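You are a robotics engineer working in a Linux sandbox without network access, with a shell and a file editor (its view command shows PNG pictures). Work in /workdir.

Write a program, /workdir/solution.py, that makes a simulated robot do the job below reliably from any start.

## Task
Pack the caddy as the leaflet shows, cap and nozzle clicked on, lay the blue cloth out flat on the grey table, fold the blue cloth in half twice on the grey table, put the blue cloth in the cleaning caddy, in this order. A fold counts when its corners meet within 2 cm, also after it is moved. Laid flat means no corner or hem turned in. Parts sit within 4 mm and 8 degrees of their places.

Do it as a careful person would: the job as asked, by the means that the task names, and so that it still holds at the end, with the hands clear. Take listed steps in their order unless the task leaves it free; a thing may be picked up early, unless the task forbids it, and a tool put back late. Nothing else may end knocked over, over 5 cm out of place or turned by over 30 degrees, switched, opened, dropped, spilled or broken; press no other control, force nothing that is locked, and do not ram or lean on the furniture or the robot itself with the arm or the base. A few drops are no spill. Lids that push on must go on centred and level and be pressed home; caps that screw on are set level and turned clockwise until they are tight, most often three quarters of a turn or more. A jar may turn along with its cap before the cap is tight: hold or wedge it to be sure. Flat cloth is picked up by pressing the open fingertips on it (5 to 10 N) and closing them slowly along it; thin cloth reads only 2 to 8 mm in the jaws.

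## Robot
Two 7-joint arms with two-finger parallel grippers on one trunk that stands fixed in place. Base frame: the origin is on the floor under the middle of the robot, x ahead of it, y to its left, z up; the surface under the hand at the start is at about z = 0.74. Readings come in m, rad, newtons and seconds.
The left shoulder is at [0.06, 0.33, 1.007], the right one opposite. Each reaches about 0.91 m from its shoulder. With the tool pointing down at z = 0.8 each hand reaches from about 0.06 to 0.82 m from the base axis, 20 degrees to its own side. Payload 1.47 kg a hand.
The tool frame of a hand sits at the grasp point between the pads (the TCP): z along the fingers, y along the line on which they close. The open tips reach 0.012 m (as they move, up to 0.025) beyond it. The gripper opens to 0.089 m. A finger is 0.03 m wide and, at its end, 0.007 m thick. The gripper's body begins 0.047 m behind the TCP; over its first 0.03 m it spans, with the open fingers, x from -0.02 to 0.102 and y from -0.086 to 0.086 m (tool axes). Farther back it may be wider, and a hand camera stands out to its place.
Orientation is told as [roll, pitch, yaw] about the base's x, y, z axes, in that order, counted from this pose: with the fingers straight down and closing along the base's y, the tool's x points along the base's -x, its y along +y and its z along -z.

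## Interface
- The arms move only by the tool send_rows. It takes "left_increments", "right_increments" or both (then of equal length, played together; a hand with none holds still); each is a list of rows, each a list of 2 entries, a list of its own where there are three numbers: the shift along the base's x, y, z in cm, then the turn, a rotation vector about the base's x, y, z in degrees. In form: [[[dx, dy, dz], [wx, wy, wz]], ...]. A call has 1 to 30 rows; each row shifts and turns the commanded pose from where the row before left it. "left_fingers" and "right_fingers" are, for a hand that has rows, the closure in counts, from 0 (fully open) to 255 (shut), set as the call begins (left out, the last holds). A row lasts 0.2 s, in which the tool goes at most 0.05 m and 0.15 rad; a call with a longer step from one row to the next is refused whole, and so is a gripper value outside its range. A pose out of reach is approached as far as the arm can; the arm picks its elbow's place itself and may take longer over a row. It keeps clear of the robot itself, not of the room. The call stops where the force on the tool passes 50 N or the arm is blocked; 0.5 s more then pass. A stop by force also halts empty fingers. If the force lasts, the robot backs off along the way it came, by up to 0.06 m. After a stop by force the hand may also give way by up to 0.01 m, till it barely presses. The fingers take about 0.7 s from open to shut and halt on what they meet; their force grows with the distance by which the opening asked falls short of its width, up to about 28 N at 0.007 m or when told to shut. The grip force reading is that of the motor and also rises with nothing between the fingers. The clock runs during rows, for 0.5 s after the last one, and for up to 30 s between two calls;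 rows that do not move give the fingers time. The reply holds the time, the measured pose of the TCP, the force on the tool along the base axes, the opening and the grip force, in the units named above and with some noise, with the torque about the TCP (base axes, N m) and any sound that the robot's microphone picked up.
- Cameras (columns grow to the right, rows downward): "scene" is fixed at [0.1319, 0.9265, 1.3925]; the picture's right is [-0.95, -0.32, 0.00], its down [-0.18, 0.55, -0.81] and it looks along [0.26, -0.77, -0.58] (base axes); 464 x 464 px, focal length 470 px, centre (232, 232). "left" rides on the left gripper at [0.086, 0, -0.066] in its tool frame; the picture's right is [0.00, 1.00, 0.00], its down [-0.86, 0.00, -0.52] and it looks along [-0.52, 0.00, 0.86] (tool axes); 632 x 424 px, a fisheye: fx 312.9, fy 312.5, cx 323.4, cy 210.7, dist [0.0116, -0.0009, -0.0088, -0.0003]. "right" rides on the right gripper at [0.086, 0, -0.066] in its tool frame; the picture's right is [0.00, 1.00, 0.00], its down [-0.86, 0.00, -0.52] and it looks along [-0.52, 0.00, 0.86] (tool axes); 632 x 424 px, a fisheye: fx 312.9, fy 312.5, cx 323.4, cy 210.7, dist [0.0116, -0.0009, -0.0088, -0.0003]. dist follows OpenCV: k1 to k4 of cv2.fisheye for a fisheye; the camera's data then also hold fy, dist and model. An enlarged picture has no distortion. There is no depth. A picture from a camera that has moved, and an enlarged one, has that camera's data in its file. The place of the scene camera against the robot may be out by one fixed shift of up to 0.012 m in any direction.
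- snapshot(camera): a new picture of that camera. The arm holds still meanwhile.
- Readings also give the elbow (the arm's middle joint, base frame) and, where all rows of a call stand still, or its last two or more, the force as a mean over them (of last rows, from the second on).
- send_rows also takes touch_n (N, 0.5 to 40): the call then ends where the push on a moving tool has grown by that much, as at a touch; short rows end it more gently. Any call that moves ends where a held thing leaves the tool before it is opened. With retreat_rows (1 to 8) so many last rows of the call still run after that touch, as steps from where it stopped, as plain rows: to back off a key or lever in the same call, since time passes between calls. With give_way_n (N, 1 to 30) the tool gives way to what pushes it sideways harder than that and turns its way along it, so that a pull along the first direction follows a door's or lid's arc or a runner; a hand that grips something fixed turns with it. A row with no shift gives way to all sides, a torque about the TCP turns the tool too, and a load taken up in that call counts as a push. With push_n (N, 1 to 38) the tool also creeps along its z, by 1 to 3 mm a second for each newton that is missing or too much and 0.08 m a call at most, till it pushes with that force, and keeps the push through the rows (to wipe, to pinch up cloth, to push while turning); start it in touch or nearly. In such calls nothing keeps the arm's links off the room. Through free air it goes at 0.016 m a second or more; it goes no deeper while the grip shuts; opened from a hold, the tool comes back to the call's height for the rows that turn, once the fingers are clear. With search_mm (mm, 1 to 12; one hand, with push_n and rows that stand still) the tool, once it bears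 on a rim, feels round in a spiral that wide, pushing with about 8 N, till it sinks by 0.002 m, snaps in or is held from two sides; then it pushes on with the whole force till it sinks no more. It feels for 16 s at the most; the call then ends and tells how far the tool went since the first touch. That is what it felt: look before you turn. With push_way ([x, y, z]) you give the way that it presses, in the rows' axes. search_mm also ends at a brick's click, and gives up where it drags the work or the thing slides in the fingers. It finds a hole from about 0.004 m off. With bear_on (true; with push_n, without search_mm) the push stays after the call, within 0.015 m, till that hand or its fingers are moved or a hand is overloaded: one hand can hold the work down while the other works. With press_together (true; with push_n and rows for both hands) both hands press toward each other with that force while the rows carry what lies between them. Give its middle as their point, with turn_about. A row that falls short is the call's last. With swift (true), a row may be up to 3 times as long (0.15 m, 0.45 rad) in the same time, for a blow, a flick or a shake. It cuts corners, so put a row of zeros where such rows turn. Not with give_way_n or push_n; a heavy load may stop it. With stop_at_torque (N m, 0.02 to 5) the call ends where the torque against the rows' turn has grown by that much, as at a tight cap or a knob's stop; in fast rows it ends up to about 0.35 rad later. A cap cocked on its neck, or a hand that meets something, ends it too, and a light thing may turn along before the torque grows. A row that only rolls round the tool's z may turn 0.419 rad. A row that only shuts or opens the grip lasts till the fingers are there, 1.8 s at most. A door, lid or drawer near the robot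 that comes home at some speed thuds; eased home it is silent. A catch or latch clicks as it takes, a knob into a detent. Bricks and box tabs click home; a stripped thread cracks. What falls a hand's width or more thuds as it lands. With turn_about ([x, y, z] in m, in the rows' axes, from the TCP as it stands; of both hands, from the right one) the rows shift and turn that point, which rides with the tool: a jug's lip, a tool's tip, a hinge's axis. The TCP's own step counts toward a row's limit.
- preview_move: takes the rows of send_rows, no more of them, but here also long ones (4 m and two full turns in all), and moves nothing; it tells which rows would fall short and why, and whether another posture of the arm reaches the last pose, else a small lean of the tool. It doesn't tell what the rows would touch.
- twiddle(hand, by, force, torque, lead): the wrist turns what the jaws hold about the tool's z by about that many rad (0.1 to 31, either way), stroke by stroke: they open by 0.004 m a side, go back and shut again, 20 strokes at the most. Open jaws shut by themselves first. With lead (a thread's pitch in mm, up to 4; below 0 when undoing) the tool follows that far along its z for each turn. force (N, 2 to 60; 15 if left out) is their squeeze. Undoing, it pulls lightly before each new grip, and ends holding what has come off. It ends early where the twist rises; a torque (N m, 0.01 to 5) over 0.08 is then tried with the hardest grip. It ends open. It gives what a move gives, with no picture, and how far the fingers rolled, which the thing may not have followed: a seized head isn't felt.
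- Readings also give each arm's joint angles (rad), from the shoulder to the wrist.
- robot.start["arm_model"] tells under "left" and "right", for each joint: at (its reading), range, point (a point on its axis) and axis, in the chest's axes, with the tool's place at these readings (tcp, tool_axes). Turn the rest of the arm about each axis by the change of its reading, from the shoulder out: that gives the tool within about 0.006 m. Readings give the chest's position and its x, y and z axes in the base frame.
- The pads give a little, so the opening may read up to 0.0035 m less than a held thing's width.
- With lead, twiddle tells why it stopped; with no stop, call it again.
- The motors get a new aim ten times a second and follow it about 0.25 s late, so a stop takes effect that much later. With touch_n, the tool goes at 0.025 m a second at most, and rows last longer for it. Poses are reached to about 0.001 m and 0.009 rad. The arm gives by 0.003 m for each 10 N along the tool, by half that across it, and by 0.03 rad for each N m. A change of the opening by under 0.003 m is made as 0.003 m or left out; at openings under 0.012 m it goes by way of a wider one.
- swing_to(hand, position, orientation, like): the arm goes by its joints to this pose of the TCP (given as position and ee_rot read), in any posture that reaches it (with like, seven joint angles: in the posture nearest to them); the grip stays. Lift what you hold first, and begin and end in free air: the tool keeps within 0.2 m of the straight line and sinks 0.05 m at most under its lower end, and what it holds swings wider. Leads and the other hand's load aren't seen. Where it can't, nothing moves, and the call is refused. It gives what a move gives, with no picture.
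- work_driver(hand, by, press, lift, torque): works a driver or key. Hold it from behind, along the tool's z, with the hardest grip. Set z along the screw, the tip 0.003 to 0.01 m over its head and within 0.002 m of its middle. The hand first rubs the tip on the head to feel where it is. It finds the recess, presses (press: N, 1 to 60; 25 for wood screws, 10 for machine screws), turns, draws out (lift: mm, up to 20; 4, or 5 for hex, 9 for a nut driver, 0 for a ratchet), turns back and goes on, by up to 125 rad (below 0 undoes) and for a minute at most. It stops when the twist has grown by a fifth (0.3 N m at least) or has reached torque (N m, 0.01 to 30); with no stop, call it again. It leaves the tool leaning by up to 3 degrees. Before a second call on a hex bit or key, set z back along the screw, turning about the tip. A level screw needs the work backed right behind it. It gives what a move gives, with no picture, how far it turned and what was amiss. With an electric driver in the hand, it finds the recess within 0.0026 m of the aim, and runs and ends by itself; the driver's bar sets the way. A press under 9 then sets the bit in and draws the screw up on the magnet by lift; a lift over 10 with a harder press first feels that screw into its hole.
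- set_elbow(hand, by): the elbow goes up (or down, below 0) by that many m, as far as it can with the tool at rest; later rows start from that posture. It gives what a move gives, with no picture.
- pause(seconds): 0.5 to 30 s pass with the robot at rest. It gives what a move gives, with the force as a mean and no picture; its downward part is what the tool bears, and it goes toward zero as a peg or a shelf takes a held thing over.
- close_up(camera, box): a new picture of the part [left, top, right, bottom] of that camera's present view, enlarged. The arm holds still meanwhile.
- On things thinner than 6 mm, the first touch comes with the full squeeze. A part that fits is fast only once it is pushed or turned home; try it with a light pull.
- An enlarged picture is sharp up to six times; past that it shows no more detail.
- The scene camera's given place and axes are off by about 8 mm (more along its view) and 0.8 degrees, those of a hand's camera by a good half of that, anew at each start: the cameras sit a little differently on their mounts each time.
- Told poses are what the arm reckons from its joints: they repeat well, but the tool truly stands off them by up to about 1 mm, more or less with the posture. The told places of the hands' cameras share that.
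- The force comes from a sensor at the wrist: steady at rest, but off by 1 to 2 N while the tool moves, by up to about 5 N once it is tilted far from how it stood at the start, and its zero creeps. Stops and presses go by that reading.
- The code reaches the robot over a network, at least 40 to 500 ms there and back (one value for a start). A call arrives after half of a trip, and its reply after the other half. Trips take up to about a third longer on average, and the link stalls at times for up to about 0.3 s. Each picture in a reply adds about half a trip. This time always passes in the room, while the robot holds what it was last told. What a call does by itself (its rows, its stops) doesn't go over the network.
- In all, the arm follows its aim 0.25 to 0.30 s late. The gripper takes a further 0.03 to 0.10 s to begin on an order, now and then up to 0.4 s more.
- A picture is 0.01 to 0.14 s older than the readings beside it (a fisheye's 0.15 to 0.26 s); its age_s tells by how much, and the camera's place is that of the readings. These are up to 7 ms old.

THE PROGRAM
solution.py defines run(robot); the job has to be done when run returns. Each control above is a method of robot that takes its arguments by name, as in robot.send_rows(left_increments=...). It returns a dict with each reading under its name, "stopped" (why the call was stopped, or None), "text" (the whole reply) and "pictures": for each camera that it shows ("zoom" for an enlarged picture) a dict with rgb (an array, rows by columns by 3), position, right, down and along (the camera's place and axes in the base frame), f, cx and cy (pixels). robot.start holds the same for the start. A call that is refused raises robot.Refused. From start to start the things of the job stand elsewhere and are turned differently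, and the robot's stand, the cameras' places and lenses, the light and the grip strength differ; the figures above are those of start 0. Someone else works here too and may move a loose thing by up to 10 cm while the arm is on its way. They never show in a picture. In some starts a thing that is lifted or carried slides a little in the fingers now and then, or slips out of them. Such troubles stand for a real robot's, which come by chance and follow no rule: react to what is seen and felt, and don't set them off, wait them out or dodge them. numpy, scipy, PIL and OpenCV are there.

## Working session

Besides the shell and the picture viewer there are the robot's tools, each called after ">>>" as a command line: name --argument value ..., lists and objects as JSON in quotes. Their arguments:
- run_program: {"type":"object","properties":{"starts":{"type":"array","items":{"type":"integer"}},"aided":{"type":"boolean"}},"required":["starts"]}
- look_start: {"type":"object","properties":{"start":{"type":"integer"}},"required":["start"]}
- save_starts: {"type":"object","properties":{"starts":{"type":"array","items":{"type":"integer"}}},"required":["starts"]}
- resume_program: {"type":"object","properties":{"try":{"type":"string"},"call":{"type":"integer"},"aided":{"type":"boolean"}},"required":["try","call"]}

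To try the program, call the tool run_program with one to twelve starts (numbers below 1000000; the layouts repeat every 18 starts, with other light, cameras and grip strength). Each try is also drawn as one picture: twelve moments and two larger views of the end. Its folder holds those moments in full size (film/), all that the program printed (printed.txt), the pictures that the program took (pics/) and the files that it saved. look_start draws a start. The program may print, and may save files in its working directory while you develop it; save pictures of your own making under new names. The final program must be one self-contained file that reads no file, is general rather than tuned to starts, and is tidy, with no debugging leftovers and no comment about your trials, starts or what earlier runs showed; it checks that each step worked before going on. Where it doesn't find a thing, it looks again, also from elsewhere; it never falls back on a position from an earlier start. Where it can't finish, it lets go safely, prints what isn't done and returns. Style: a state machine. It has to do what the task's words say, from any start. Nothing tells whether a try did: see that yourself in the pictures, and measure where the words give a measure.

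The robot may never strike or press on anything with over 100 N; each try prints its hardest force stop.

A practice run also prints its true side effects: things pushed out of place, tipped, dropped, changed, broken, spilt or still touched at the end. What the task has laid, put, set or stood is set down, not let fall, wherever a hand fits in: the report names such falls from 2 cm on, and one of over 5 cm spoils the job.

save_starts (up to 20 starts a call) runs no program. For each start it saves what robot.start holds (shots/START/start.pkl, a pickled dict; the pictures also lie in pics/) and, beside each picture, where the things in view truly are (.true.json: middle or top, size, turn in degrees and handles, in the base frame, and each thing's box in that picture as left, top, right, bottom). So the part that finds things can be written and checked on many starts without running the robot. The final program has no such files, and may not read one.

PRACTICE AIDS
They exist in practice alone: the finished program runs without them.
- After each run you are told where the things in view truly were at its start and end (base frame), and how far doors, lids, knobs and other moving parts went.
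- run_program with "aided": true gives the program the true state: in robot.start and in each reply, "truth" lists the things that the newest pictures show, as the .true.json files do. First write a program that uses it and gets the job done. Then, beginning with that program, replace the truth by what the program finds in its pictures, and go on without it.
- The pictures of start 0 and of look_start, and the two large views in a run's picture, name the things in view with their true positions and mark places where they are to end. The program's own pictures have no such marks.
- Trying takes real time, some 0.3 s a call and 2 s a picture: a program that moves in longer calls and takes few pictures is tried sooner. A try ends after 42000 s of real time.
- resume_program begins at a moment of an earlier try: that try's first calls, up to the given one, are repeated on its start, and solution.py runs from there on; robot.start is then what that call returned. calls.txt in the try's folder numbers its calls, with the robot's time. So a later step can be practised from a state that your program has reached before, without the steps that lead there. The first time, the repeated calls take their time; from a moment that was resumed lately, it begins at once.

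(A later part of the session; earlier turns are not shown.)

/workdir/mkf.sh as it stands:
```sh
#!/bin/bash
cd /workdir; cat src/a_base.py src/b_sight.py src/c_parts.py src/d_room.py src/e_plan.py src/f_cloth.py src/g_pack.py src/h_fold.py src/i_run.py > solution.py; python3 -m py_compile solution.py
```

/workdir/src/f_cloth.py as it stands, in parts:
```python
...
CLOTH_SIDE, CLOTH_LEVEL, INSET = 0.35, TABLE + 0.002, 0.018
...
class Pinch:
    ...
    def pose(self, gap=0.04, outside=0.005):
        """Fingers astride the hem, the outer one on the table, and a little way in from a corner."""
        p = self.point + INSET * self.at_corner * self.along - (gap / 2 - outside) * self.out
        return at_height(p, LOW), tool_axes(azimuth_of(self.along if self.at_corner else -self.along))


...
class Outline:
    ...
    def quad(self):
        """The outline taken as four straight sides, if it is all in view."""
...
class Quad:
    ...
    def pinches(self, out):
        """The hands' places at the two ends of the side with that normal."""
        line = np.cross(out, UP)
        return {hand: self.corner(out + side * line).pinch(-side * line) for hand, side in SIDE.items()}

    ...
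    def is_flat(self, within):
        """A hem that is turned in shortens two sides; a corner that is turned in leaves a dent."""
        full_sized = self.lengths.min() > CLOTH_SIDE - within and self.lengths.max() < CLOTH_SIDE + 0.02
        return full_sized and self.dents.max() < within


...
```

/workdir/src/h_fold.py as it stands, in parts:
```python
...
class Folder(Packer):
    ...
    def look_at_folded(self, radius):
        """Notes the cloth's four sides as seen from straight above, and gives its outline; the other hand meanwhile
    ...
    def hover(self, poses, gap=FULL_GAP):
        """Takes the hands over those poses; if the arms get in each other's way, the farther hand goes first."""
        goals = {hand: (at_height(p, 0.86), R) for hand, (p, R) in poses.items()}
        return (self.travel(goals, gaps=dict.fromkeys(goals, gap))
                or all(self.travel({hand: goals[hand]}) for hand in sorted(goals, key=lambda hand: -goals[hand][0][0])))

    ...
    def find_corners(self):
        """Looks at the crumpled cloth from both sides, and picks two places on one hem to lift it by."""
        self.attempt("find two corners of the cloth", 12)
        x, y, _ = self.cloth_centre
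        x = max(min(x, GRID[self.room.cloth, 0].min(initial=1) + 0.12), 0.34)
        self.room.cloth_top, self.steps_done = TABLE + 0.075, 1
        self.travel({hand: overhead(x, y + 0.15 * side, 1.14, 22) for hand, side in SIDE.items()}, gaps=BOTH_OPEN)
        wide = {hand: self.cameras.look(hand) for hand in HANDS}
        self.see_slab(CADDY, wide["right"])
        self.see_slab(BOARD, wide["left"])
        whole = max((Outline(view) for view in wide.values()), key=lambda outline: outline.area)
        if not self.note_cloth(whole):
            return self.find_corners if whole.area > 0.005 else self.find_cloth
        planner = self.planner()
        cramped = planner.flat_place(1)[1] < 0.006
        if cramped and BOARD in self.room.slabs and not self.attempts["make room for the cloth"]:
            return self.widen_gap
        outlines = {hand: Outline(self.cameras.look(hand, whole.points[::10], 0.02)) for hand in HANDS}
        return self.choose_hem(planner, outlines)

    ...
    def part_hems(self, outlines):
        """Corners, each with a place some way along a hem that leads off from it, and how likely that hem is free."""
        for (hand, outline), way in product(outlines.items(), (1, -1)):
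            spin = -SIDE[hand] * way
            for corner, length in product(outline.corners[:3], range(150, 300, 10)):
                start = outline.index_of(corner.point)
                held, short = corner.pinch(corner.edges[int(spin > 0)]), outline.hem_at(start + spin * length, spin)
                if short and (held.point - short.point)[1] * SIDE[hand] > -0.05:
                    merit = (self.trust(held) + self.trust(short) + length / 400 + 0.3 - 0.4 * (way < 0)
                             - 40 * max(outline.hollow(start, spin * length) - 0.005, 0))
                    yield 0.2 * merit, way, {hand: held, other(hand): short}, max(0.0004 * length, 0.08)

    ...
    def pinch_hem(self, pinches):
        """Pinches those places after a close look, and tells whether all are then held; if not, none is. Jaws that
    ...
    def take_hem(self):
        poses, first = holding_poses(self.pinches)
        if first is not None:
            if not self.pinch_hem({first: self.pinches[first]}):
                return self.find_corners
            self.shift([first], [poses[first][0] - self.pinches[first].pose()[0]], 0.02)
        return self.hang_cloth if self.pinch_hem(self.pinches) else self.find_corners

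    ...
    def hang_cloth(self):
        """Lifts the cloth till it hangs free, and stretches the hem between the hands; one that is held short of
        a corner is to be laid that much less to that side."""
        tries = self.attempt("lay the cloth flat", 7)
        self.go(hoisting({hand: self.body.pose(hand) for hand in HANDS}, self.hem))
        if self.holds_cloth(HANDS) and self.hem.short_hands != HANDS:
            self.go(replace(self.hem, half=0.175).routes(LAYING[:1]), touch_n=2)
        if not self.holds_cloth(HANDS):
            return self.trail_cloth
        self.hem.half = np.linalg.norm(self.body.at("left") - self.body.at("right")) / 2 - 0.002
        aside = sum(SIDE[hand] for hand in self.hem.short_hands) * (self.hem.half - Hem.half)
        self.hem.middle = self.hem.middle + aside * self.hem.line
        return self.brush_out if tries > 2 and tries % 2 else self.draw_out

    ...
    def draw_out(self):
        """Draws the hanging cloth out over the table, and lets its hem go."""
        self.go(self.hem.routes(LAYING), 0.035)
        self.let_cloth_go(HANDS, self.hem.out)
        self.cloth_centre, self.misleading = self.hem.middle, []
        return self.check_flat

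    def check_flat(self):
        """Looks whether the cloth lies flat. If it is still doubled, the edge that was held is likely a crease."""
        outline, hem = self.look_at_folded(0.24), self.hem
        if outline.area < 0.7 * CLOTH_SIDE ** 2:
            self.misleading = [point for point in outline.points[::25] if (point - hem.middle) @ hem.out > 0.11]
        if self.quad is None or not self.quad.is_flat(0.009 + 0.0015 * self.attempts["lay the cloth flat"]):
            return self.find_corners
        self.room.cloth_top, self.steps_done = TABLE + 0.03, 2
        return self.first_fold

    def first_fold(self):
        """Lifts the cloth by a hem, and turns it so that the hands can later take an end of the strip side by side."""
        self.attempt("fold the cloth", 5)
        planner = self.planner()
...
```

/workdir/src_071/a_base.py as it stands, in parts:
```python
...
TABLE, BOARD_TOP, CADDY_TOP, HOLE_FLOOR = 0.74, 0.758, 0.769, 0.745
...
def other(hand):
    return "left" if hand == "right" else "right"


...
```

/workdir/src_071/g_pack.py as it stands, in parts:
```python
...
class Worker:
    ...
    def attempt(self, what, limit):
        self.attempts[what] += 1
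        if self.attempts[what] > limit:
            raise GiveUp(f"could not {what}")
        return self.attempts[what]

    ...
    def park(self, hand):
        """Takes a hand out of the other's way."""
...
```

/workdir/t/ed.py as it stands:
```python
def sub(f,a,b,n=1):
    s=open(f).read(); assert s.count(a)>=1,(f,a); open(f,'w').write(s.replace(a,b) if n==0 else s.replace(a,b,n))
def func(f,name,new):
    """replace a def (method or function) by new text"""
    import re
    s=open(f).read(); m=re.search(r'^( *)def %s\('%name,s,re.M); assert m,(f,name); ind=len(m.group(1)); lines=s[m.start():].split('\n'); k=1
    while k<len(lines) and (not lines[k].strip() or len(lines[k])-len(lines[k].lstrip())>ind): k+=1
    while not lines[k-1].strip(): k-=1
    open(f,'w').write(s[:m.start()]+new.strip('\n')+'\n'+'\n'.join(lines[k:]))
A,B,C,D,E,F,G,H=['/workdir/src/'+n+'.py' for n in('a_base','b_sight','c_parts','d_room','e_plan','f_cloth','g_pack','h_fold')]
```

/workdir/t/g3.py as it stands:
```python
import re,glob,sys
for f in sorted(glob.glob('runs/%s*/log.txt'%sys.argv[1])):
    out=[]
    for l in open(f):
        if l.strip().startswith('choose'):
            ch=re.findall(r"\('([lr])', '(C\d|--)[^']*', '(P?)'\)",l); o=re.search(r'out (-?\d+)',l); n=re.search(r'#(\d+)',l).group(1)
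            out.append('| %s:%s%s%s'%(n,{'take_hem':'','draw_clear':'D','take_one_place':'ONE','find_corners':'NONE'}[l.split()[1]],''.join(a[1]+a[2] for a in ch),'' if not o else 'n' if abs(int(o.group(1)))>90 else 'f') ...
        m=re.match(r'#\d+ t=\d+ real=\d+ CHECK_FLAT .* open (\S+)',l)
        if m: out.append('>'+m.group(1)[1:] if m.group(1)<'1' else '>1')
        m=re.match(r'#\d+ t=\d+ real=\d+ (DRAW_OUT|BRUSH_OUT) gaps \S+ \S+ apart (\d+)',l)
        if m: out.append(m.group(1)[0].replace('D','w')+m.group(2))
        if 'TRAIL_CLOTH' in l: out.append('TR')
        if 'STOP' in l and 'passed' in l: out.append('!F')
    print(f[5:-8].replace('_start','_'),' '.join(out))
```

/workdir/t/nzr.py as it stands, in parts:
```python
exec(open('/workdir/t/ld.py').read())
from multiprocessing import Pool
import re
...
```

```bash
cd /workdir && grep -h "other arm" runs/051_start78/log.txt runs/067_start182/log.txt runs/073_start258/log.txt runs/073_start261/log.txt | cut -c1-190 | head -14; grep -B8 -A3 "other arm" runs/073_start258/log.txt | cut -c1-170 | tr -s ' ' | head -50; grep -B4 -A2 "other arm" runs/073_start261/log.txt | cut -c1-170 | tr -s ' ' | head -20; grep -h "DRAW_OUT\|BRUSH_OUT" runs/0[5-7]*/log.txt | awk '{print int($9/10)*10}' | sort -n | uniq -c | tr '\n' ' '
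```

```text
   #101 send_rows TEXT left hand out of reach, approached as far as the arm can: row 11 (row 11: the arm would meet the other arm; short by 0.016 m and 0.017 rad)
   #112 send_rows TEXT left hand out of reach, approached as far as the arm can: row 2 (row 2: the arm would meet the other arm; short by 0.004 m and 0.035 rad)
   #115 send_rows TEXT left hand out of reach, approached as far as the arm can: row 2 (row 2: the arm would meet the other arm; short by 0.016 m and 0.122 rad)
   #118 send_rows TEXT left hand out of reach, approached as far as the arm can: row 2 (row 2: the arm would meet the other arm; short by 0.012 m and 0.105 rad)
   #121 send_rows TEXT left hand out of reach, approached as far as the arm can: row 2 (row 2: the arm would meet the other arm; short by 0.022 m and 0.122 rad)
   #127 send_rows TEXT left hand out of reach, approached as far as the arm can: row 2 (row 2: the arm would meet the other arm; short by 0.02 m and 0.087 rad)
   #130 send_rows TEXT left hand out of reach, approached as far as the arm can: row 1 (row 1: the arm would meet the other arm; short by 0.013 m and 0.087 rad)
   #133 send_rows TEXT left hand out of reach, approached as far as the arm can: row 2 (row 2: the arm would meet the other arm; short by 0.011 m and 0.07 rad)
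   #66 send_rows TEXT right hand out of reach, approached as far as the arm can: row 6 (row 6: the arm would meet the other arm; short by 0.02 m and 0.052 rad)
   #67 send_rows TEXT right hand out of reach, approached as far as the arm can: row 1 (row 1: the arm would meet the other arm; short by 0.02 m and 0.052 rad)
   #68 send_rows TEXT right hand out of reach, approached as far as the arm can: row 1 (row 1: the arm would meet the other arm; short by 0.016 m and 0.052 rad)
   #69 send_rows TEXT right hand out of reach, approached as far as the arm can: row 1 (row 1: the arm would meet the other arm; short by 0.019 m and 0.052 rad)
   #108 send_rows TEXT left hand out of reach, approached as far as the arm can: row 9 (row 9: the arm would meet the other arm; short by 0.025 m and 0.052 rad)
   #110 send_rows TEXT left hand out of reach, approached as far as the arm can: row 1 (row 1: the arm would meet the other arm; short by 0.015 m and 0.017 rad)
 slab tan True [ 0.4581 -0.4362 0.769 ] 199 1.00
 quad len [299 275 96 382] dents [24 26 2 5] tips [27 28 12 6] ['--', '--', 'C1[-12 -4]', '--'] #60
#60 t=105 real=323 FIND_CORNERS gaps 88.8 88.8 apart 429 open 0.47 top 34 C [[357, 25, 1], [523, -194, 2], [384, -82, 1], [609, 159, 15]]
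 slab tan True [ 0.4589 -0.4355 0.769 ] 199 0.92
 slab wood True [0.4805 0.2863 0.758 ] 104 0.78
 choose take_hem [('r', 'C0[ 0 -1] s0.82', ''), ('l', '-- s0.51', 'P')] out 174 [422 -11] #65 top 0.32/-1 -- C0; 0.32/-1 C0 --; 0.31/-1 C0 --;
#65 t=108 real=334 TAKE_HEM gaps 88.8 88.8 apart 299 open 0.47 top 34 C [[357, 25, 1], [523, -194, 2], [384, -82, 1], [609, 159, 15]]
 holds [('r', 88.8, 1.0469)]
 #66 send_rows TEXT right hand out of reach, approached as far as the arm can: row 6 (row 6: the arm would meet the other arm; short by 0.02 m and 0.052 rad)
 #67 send_rows TEXT right hand out of reach, approached as far as the arm can: row 1 (row 1: the arm would meet the other arm; short by 0.02 m and 0.052 rad)
 NOT ARRIVED right [ 8.3 -11.7 14.8] q [-0.042 0.157 0.853 2.206 -0.141 0.803 0.379] want [ 0.8309 0.1586 -0. 2.1776 0.0002 0.8054 0.2623]
 #68 send_rows TEXT right hand out of reach, approached as far as the arm can: row 1 (row 1: the arm would meet the other arm; short by 0.016 m and 0.052 rad)
 #69 send_rows TEXT right hand out of reach, approached as far as the arm can: row 1 (row 1: the arm would meet the other arm; short by 0.019 m and 0.052 rad)
 NOT ARRIVED right [ 8.1 -10.9 13.8] q [-0.038 0.162 0.853 2.204 -0.145 0.801 0.384] want [ 0.8309 0.1586 -0. 2.1776 0.0002 0.8054 0.2623]
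#69 t=117 real=339 FIND_CORNERS gaps 88.8 40.4 apart 212 open 0.47 top 34 C [[357, 25, 1], [523, -194, 2], [384, -82, 1], [609, 159, 15]]
 slab tan True [ 0.4589 -0.4358 0.769 ] 199 0.92
 slab wood True [0.4563 0.3324 0.758 ] 107 0.88
 choose take_hem [('l', 'C2[ 0 -1] s0.77', ''), ('r', '-- s0.57', 'P')] out -180 [422 -15] #107 top 0.47/1 -- C2; 0.34/-1 C0 --; 0.32/-1 C2 --;
#107 t=210 real=552 TAKE_HEM gaps 88.8 88.4 apart 299 open 0.44 top 43 C [[406, 62, 5], [584, -158, 2], [400, -77, 1], [565, 168, 14]]
 holds [('l', 88.8, 1.0467)]
 #108 send_rows TEXT left hand out of reach, approached as far as the arm can: row 9 (row 9: the arm would meet the other arm; short by 0.025 m and 0.052 rad)
 NOT ARRIVED left [87.8 32.4 31.8] q [ 0.471 0.408 0.25 1.754 -0.133 0.934 0.45 ] want [ 0.8358 0.351 0.0003 1.9065 -0.0001 0.8839 0.4468]
 #110 send_rows TEXT left hand out of reach, approached as far as the arm can: row 1 (row 1: the arm would meet the other arm; short by 0.015 m and 0.017 rad)
 NOT ARRIVED left [133.8 21.9 23.9] q [ 0.476 0.578 0.23 1.51 -0.155 1.033 0.4 ] want [ 0.8358 0.351 0.0003 1.9065 -0.0001 0.8839 0.4468]
#111 t=223 real=558 FIND_CORNERS gaps 40.4 88.4 apart 216 open 0.44 top 43 C [[406, 62, 5], [584, -158, 2], [400, -77, 1], [565, 168, 14]]
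      2 120       4 130       1 160       5 170       2 180       9 190       5 200      13 210      11 220      17 230      24 240      11 250       3 260       4 270       1 280       8 290      10 300      44 310      51 320       4 330       6 340       2 350 
```

```bash
cd /workdir && (for r in 060 061 062 063 064 065 066 067 068 069 070 071; do python3 t/g3.py $r; done) | grep -v "^$" | awk '{split($1,a,"_"); l=a[2]%18; $1=""; print l":"$0}' | sed -E 's/[0-9]+:([CD-])/\1/g' | grep P | sort -n | cut -c1-120 | awk -F: '{k=$1; c[k]++; if(c[k]<=4) print}'
```

```text
0: | C2--Pf w245 >.97
0: | C2--Pf w248 >.97
0: | C2--Pf w249 >.97
0: | C2--Pf w251 >.98
1: | D--Pf | D--Pf | C3C2f w320 >.98
1: | D--Pf | D--Pf | C3C2f w322 >.98
1: | D--Pf | D--Pf | C3C2f w322 >.99 w348 >.39 | 246:NONE----Pn | 251:NONEC0--Pf | 255:NONE----Pn | 259:NONEC0--Pf | 263
1: | D--Pf | D--Pf | C3C2f w323 >.98
2: !F !F !F !F !F | C2--Pf w267 >.98
2: | C2--Pf w259 >.98
2: | C2--Pf w261 >.86 | C0C1n w321 >1
3: | C2--Pf w245 >.97
3: | C2--Pf w248 >.84 | C0C1n w318 >1
3: | C2--Pf w248 >.88 | C0C1n w320 >1
3: | C2--Pf w253 >.85 | C0C1n w319 >1
4: | C0--Pn | C3C2f w330 >.99
4: | C2--Pf w216 >.87 | C0C1n w318 >1
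4: | C2--Pf w217 >.83 | C0C1n w299 >1
4: | C2--Pf w217 >.84 | C0C1n w304 >1 B132 w128 >.29 | C3--Pf | ----Pf w227 >.48 | C1--Pn B295 w291 >.99
5: | C3C2f w318 >.98 w130 >.17 | 208:NONE--C1Pn | 213:NONE--C0Pn | 217:NONE--C1Pn | 221:NONEC1--Pn | 225:NONEC1--Pn | 22
6: | C2--Pf w235 >.96 | C3C2f w320 >.98
6: | C2--Pf w237 >.97
6: | C2--Pf w237 >.98 w131 >.46 | C3C2f B291 w288 >.98
6: | C2--Pf w239 >.97
11: | C2--Pf w245 >.97
11: | C2--Pf w249 >.97
12: | C2--Pf w236 >.84 | C0C1n w320 >.98
12: | C2--Pf w242 >.89 | C0C1n w321 >1
12: | C2--Pf w242 >.90 | C0C1n w322 >1
12: | C2--Pf w243 >.97 w128 >.13 | 217:NONE--C3n | 222:NONE--C3n | 227:NONE--C3n | 231:NONE--C3n | 235:NONE--C3n | 239:N
14: | C3C2f TR | ----Pf w274 >.44 | C1--Pf B196 w193 >.32 | C1--Pf w179 >.31 | ----Pf B220 w217 >.41 | C1--Pf w290 >.46 
14: | C3C2f TR | C3C0Pf w229 >.62 | C3--Pf B244 w240 >.64 | --C0n w279 >.95 | C2C1f B330 w326 >1
14: | C3C2f w350 >.40 | DC0f | D--Pf | D--Pf | ----Pf w262 >.51 | ----Pf | ----Pf | ----Pf
14: | C3C2f | C2--Pf w226 >.85 | DC1n | DC1n | DC1n
16: | DC3f | C3C2f w330 >.99 w132 >.25 | C3--Pn | 239:ONE--Pn | ----Pn B176 w172 >.74 | C1C0f w327 >.99
```

```bash
cd /workdir && python3 - <<'E'
exec(open('t/ed.py').read())
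sub(H,"range(150, 300, 10)","range(200, 300, 10)")
sub(H,"max(0.0004 * length, 0.08)","max(0.0004 * length, 0.09)")
sub(H,"""        if first is not None:
            if not self.pinch_hem(""","""        if first is not None:
            if not self.hover({first: self.pinches[first].pose()}, 0.04):
                self.park(other(first))
            if not self.pinch_hem(""")
func(H,'check_flat','''
    def check_flat(self):
        """Looks whether the cloth lies flat. If it is still doubled, the edge that was held is likely a crease."""
        outline, hem = self.look_at_folded(0.24), self.hem
        if outline.area < 0.7 * CLOTH_SIDE ** 2:
            self.misleading = [point for point in outline.points[::25] if (point - hem.middle) @ hem.out > 0.11]
            return self.find_corners
        tries = self.attempt("get the cloth's hems flat", 9)
        if self.quad is None or not self.quad.is_flat(0.009 + 0.0015 * min(tries, 6)):
            return self.find_corners
        self.room.cloth_top, self.steps_done = TABLE + 0.03, 2
        return self.first_fold
''')
sub(H,'self.attempt("lay the cloth flat", 7)','self.attempt("lay the cloth flat", 12)')
sub(H,'self.attempt("find two corners of the cloth", 12)','self.attempt("find two corners of the cloth", 24)')
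E
python3 t/g1.py 071_start230 155,175,202,222 2 | cut -c1-110; for r in 073_start252:21 073_start254:21 073_start255:21 073_start256:28,56 073_start258:21; do python3 t/g1.py ${r%:*} ${r#*:} 2 | cut -c1-110; done; grep -l UNFOLD runs/0[67]*/log.txt
```

```text
== 155 41 area 0.35
0.34/1 L --P0.59[523 167] R --0.19[555 -86] apart 0.103 ease 0.30 {'left': [0.3, 0.3, 0.3, 0.3, 0.3], 'right':
0.32/1 L --P0.64[551 114] R --0.19[555 -86] apart 0.045 ease 0.30 {'left': [0.3, 0.3, 0.3, 0.3, 0.3], 'right':
== 175 64 area 0.45
0.35/1 L --P0.59[649  95] R C10.33[571 -68] apart 0.044 ease 0.30 {'left': [0.3, 0.3, 0.3, 0.3, 0.3], 'right':
0.34/1 L --P0.62[654  66] R C10.33[571 -68] apart 0.024 ease 0.12 {'left': [0.3, 0.3, 0.3, 0.3, 0.3], 'right':
== 202 84 area 0.32
0.45/1 L --P0.48[636  79] R C10.88[505 -58] apart 0.042 ease 0.30 {'left': [0.3, 0.3, 0.3, 0.3, 0.3], 'right':
0.43/1 L --P0.42[634  70] R C10.88[505 -58] apart 0.048 ease 0.30 {'left': [0.3, 0.3, 0.3, 0.3, 0.3], 'right':
== 222 78 area 0.31
0.32/-1 L --P0.37[638 159] R --0.76[434 200] apart 0.038 ease -1.00 {'left': [0.3, 0.3, 0.3, 0.3, 0.3], 'right
0.31/-1 L --P0.69[540 210] R C00.93[399  89] apart 0.023 ease -1.00 {'left': [0.3, 0.3, 0.3, 0.3, 0.3], 'right
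== 21 67 area 0.24
0.36/1 L --P0.73[539 -44] R C20.19[ 389 -122] apart 0.037 ease 0.19 {'left': [0.3, 0.3, 0.3, 0.29, 0.29], 'rig
0.33/1 L C00.57[473 104] R --P0.77[541 -36] apart 0.010 ease 0.20 {'left': [0.3, 0.3, 0.3, 0.3, 0.3], 'right':
== 21 62 area 0.25
0.40/1 L --P0.55[545 -30] R C20.54[ 403 -146] apart 0.051 ease 0.30 {'left': [0.3, 0.3, 0.3, 0.3, 0.3], 'right
0.34/1 L --P0.24[545 -20] R C20.54[ 403 -146] apart 0.055 ease 0.30 {'left': [0.3, 0.3, 0.3, 0.3, 0.3], 'right
== 21 73 area 0.24
0.39/1 L --P0.31[457 -93] R C20.84[ 276 -135] apart 0.049 ease 0.30 {'left': [0.3, 0.3, 0.3, 0.3, 0.3], 'right
0.28/1 L --0.12[488 -58] R --P0.52[ 318 -149] apart 0.032 ease -0.50 {'left': [0.3, 0.3, 0.3, 0.3, 0.3], 'righ
== 28 74 area 0.26
0.27/1 L --P0.54[496 -39] R C20.26[ 345 -113] apart 0.032 ease 0.21 {'left': [0.3, 0.3, 0.3, 0.3, 0.3], 'right
0.23/-1 L C00.23[445 133] R --P0.77[351 -60] apart 0.080 ease 0.15 {'left': [0.3, 0.3, 0.3, 0.3, 0.3], 'right'
== 56 70 area 0.21
0.24/1 L --P0.25[530 162] R C20.12[444 102] apart 0.002 ease -0.40 {'left': [0.3, 0.3, 0.3, 0.3, 0.3], 'right'
0.12/1 L --P-0.41[526 180] R C20.12[444 102] apart 0.001 ease -0.32 {'left': [0.3, 0.3, 0.3, 0.3, 0.3], 'right
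== 21 84 area 0.25
0.37/1 L --P0.50[ 513 -106] R C20.51[ 373 -187] apart 0.029 ease 0.13 {'left': [0.3, 0.3, 0.3, 0.3, 0.3], 'rig
0.21/1 L --P-0.39[517 -67] R C20.51[ 373 -187] apart 0.047 ease 0.30 {'left': [0.3, 0.3, 0.3, 0.3, 0.3], 'righ
runs/062_start114/log.txt
runs/062_start122/log.txt
runs/062_start138/log.txt
runs/062_start145/log.txt
runs/062_start147/log.txt
runs/062_start149/log.txt
runs/062_start152/log.txt
runs/062_start154/log.txt
runs/062_start156/log.txt
runs/062_start159/log.txt
runs/062_start40/log.txt
runs/063_start160/log.txt
runs/065_start161/log.txt
runs/065_start162/log.txt
runs/065_start163/log.txt
runs/065_start167/log.txt
runs/065_start171/log.txt
```

```bash
cd /workdir && sed -i "s/^from multiprocessing import Pool/from multiprocessing import Pool; __name__='__main__'/" t/g5.py && nproc && OMP_NUM_THREADS=1 timeout 570 python3 t/g5.py 2>&1 | tail -20 | cut -c1-260
```

```text
2
59
```

```bash
cd /workdir && ./mkf.sh && python3 t/dry.py 2>&1 | tail -3; awk 'length>120' solution.py; wc -l solution.py; python3 t/mock.py 2>&1 | grep -i -E "Traceback|Error"; cp solution.py v/sol_074.py; cp -r src src_074; head -30 solution.py
```

```text
undefined set()
self attrs set()
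unused ['run'] []
2961 solution.py
"""Packs the cleaning caddy, lays the blue cloth out flat, folds it twice and puts it in the caddy.

The job is a state machine: each state is a method of Packer or Folder that acts, checks the outcome with the hands'
cameras or by feel, and returns the next state. Lengths are in metres and angles in radians unless told otherwise;
a pose is a pair (p, R) of the TCP's place and the tool's axes in the base frame.
"""
from collections import Counter
from contextlib import suppress
from dataclasses import dataclass, replace
from functools import cached_property
from itertools import product

import cv2
import numpy as np
from scipy.ndimage import gaussian_filter1d, maximum_filter1d
from scipy.spatial.transform import Rotation

HANDS = ("left", "right")
SIDE = {"left": 1, "right": -1}
UP = np.array([0.0, 0.0, 1.0])
TOOL_DOWN = np.diag([-1.0, 1.0, -1.0])
FULL_GAP = 0.0887
BOTH_OPEN = dict.fromkeys(HANDS, FULL_GAP)
TABLE, BOARD_TOP, CADDY_TOP, HOLE_FLOOR = 0.74, 0.758, 0.769, 0.745
NEAR_EDGE, FAR_EDGE = 0.2, 0.78


# ---------------------------------------------------------------- geometry

def unit(v):
```

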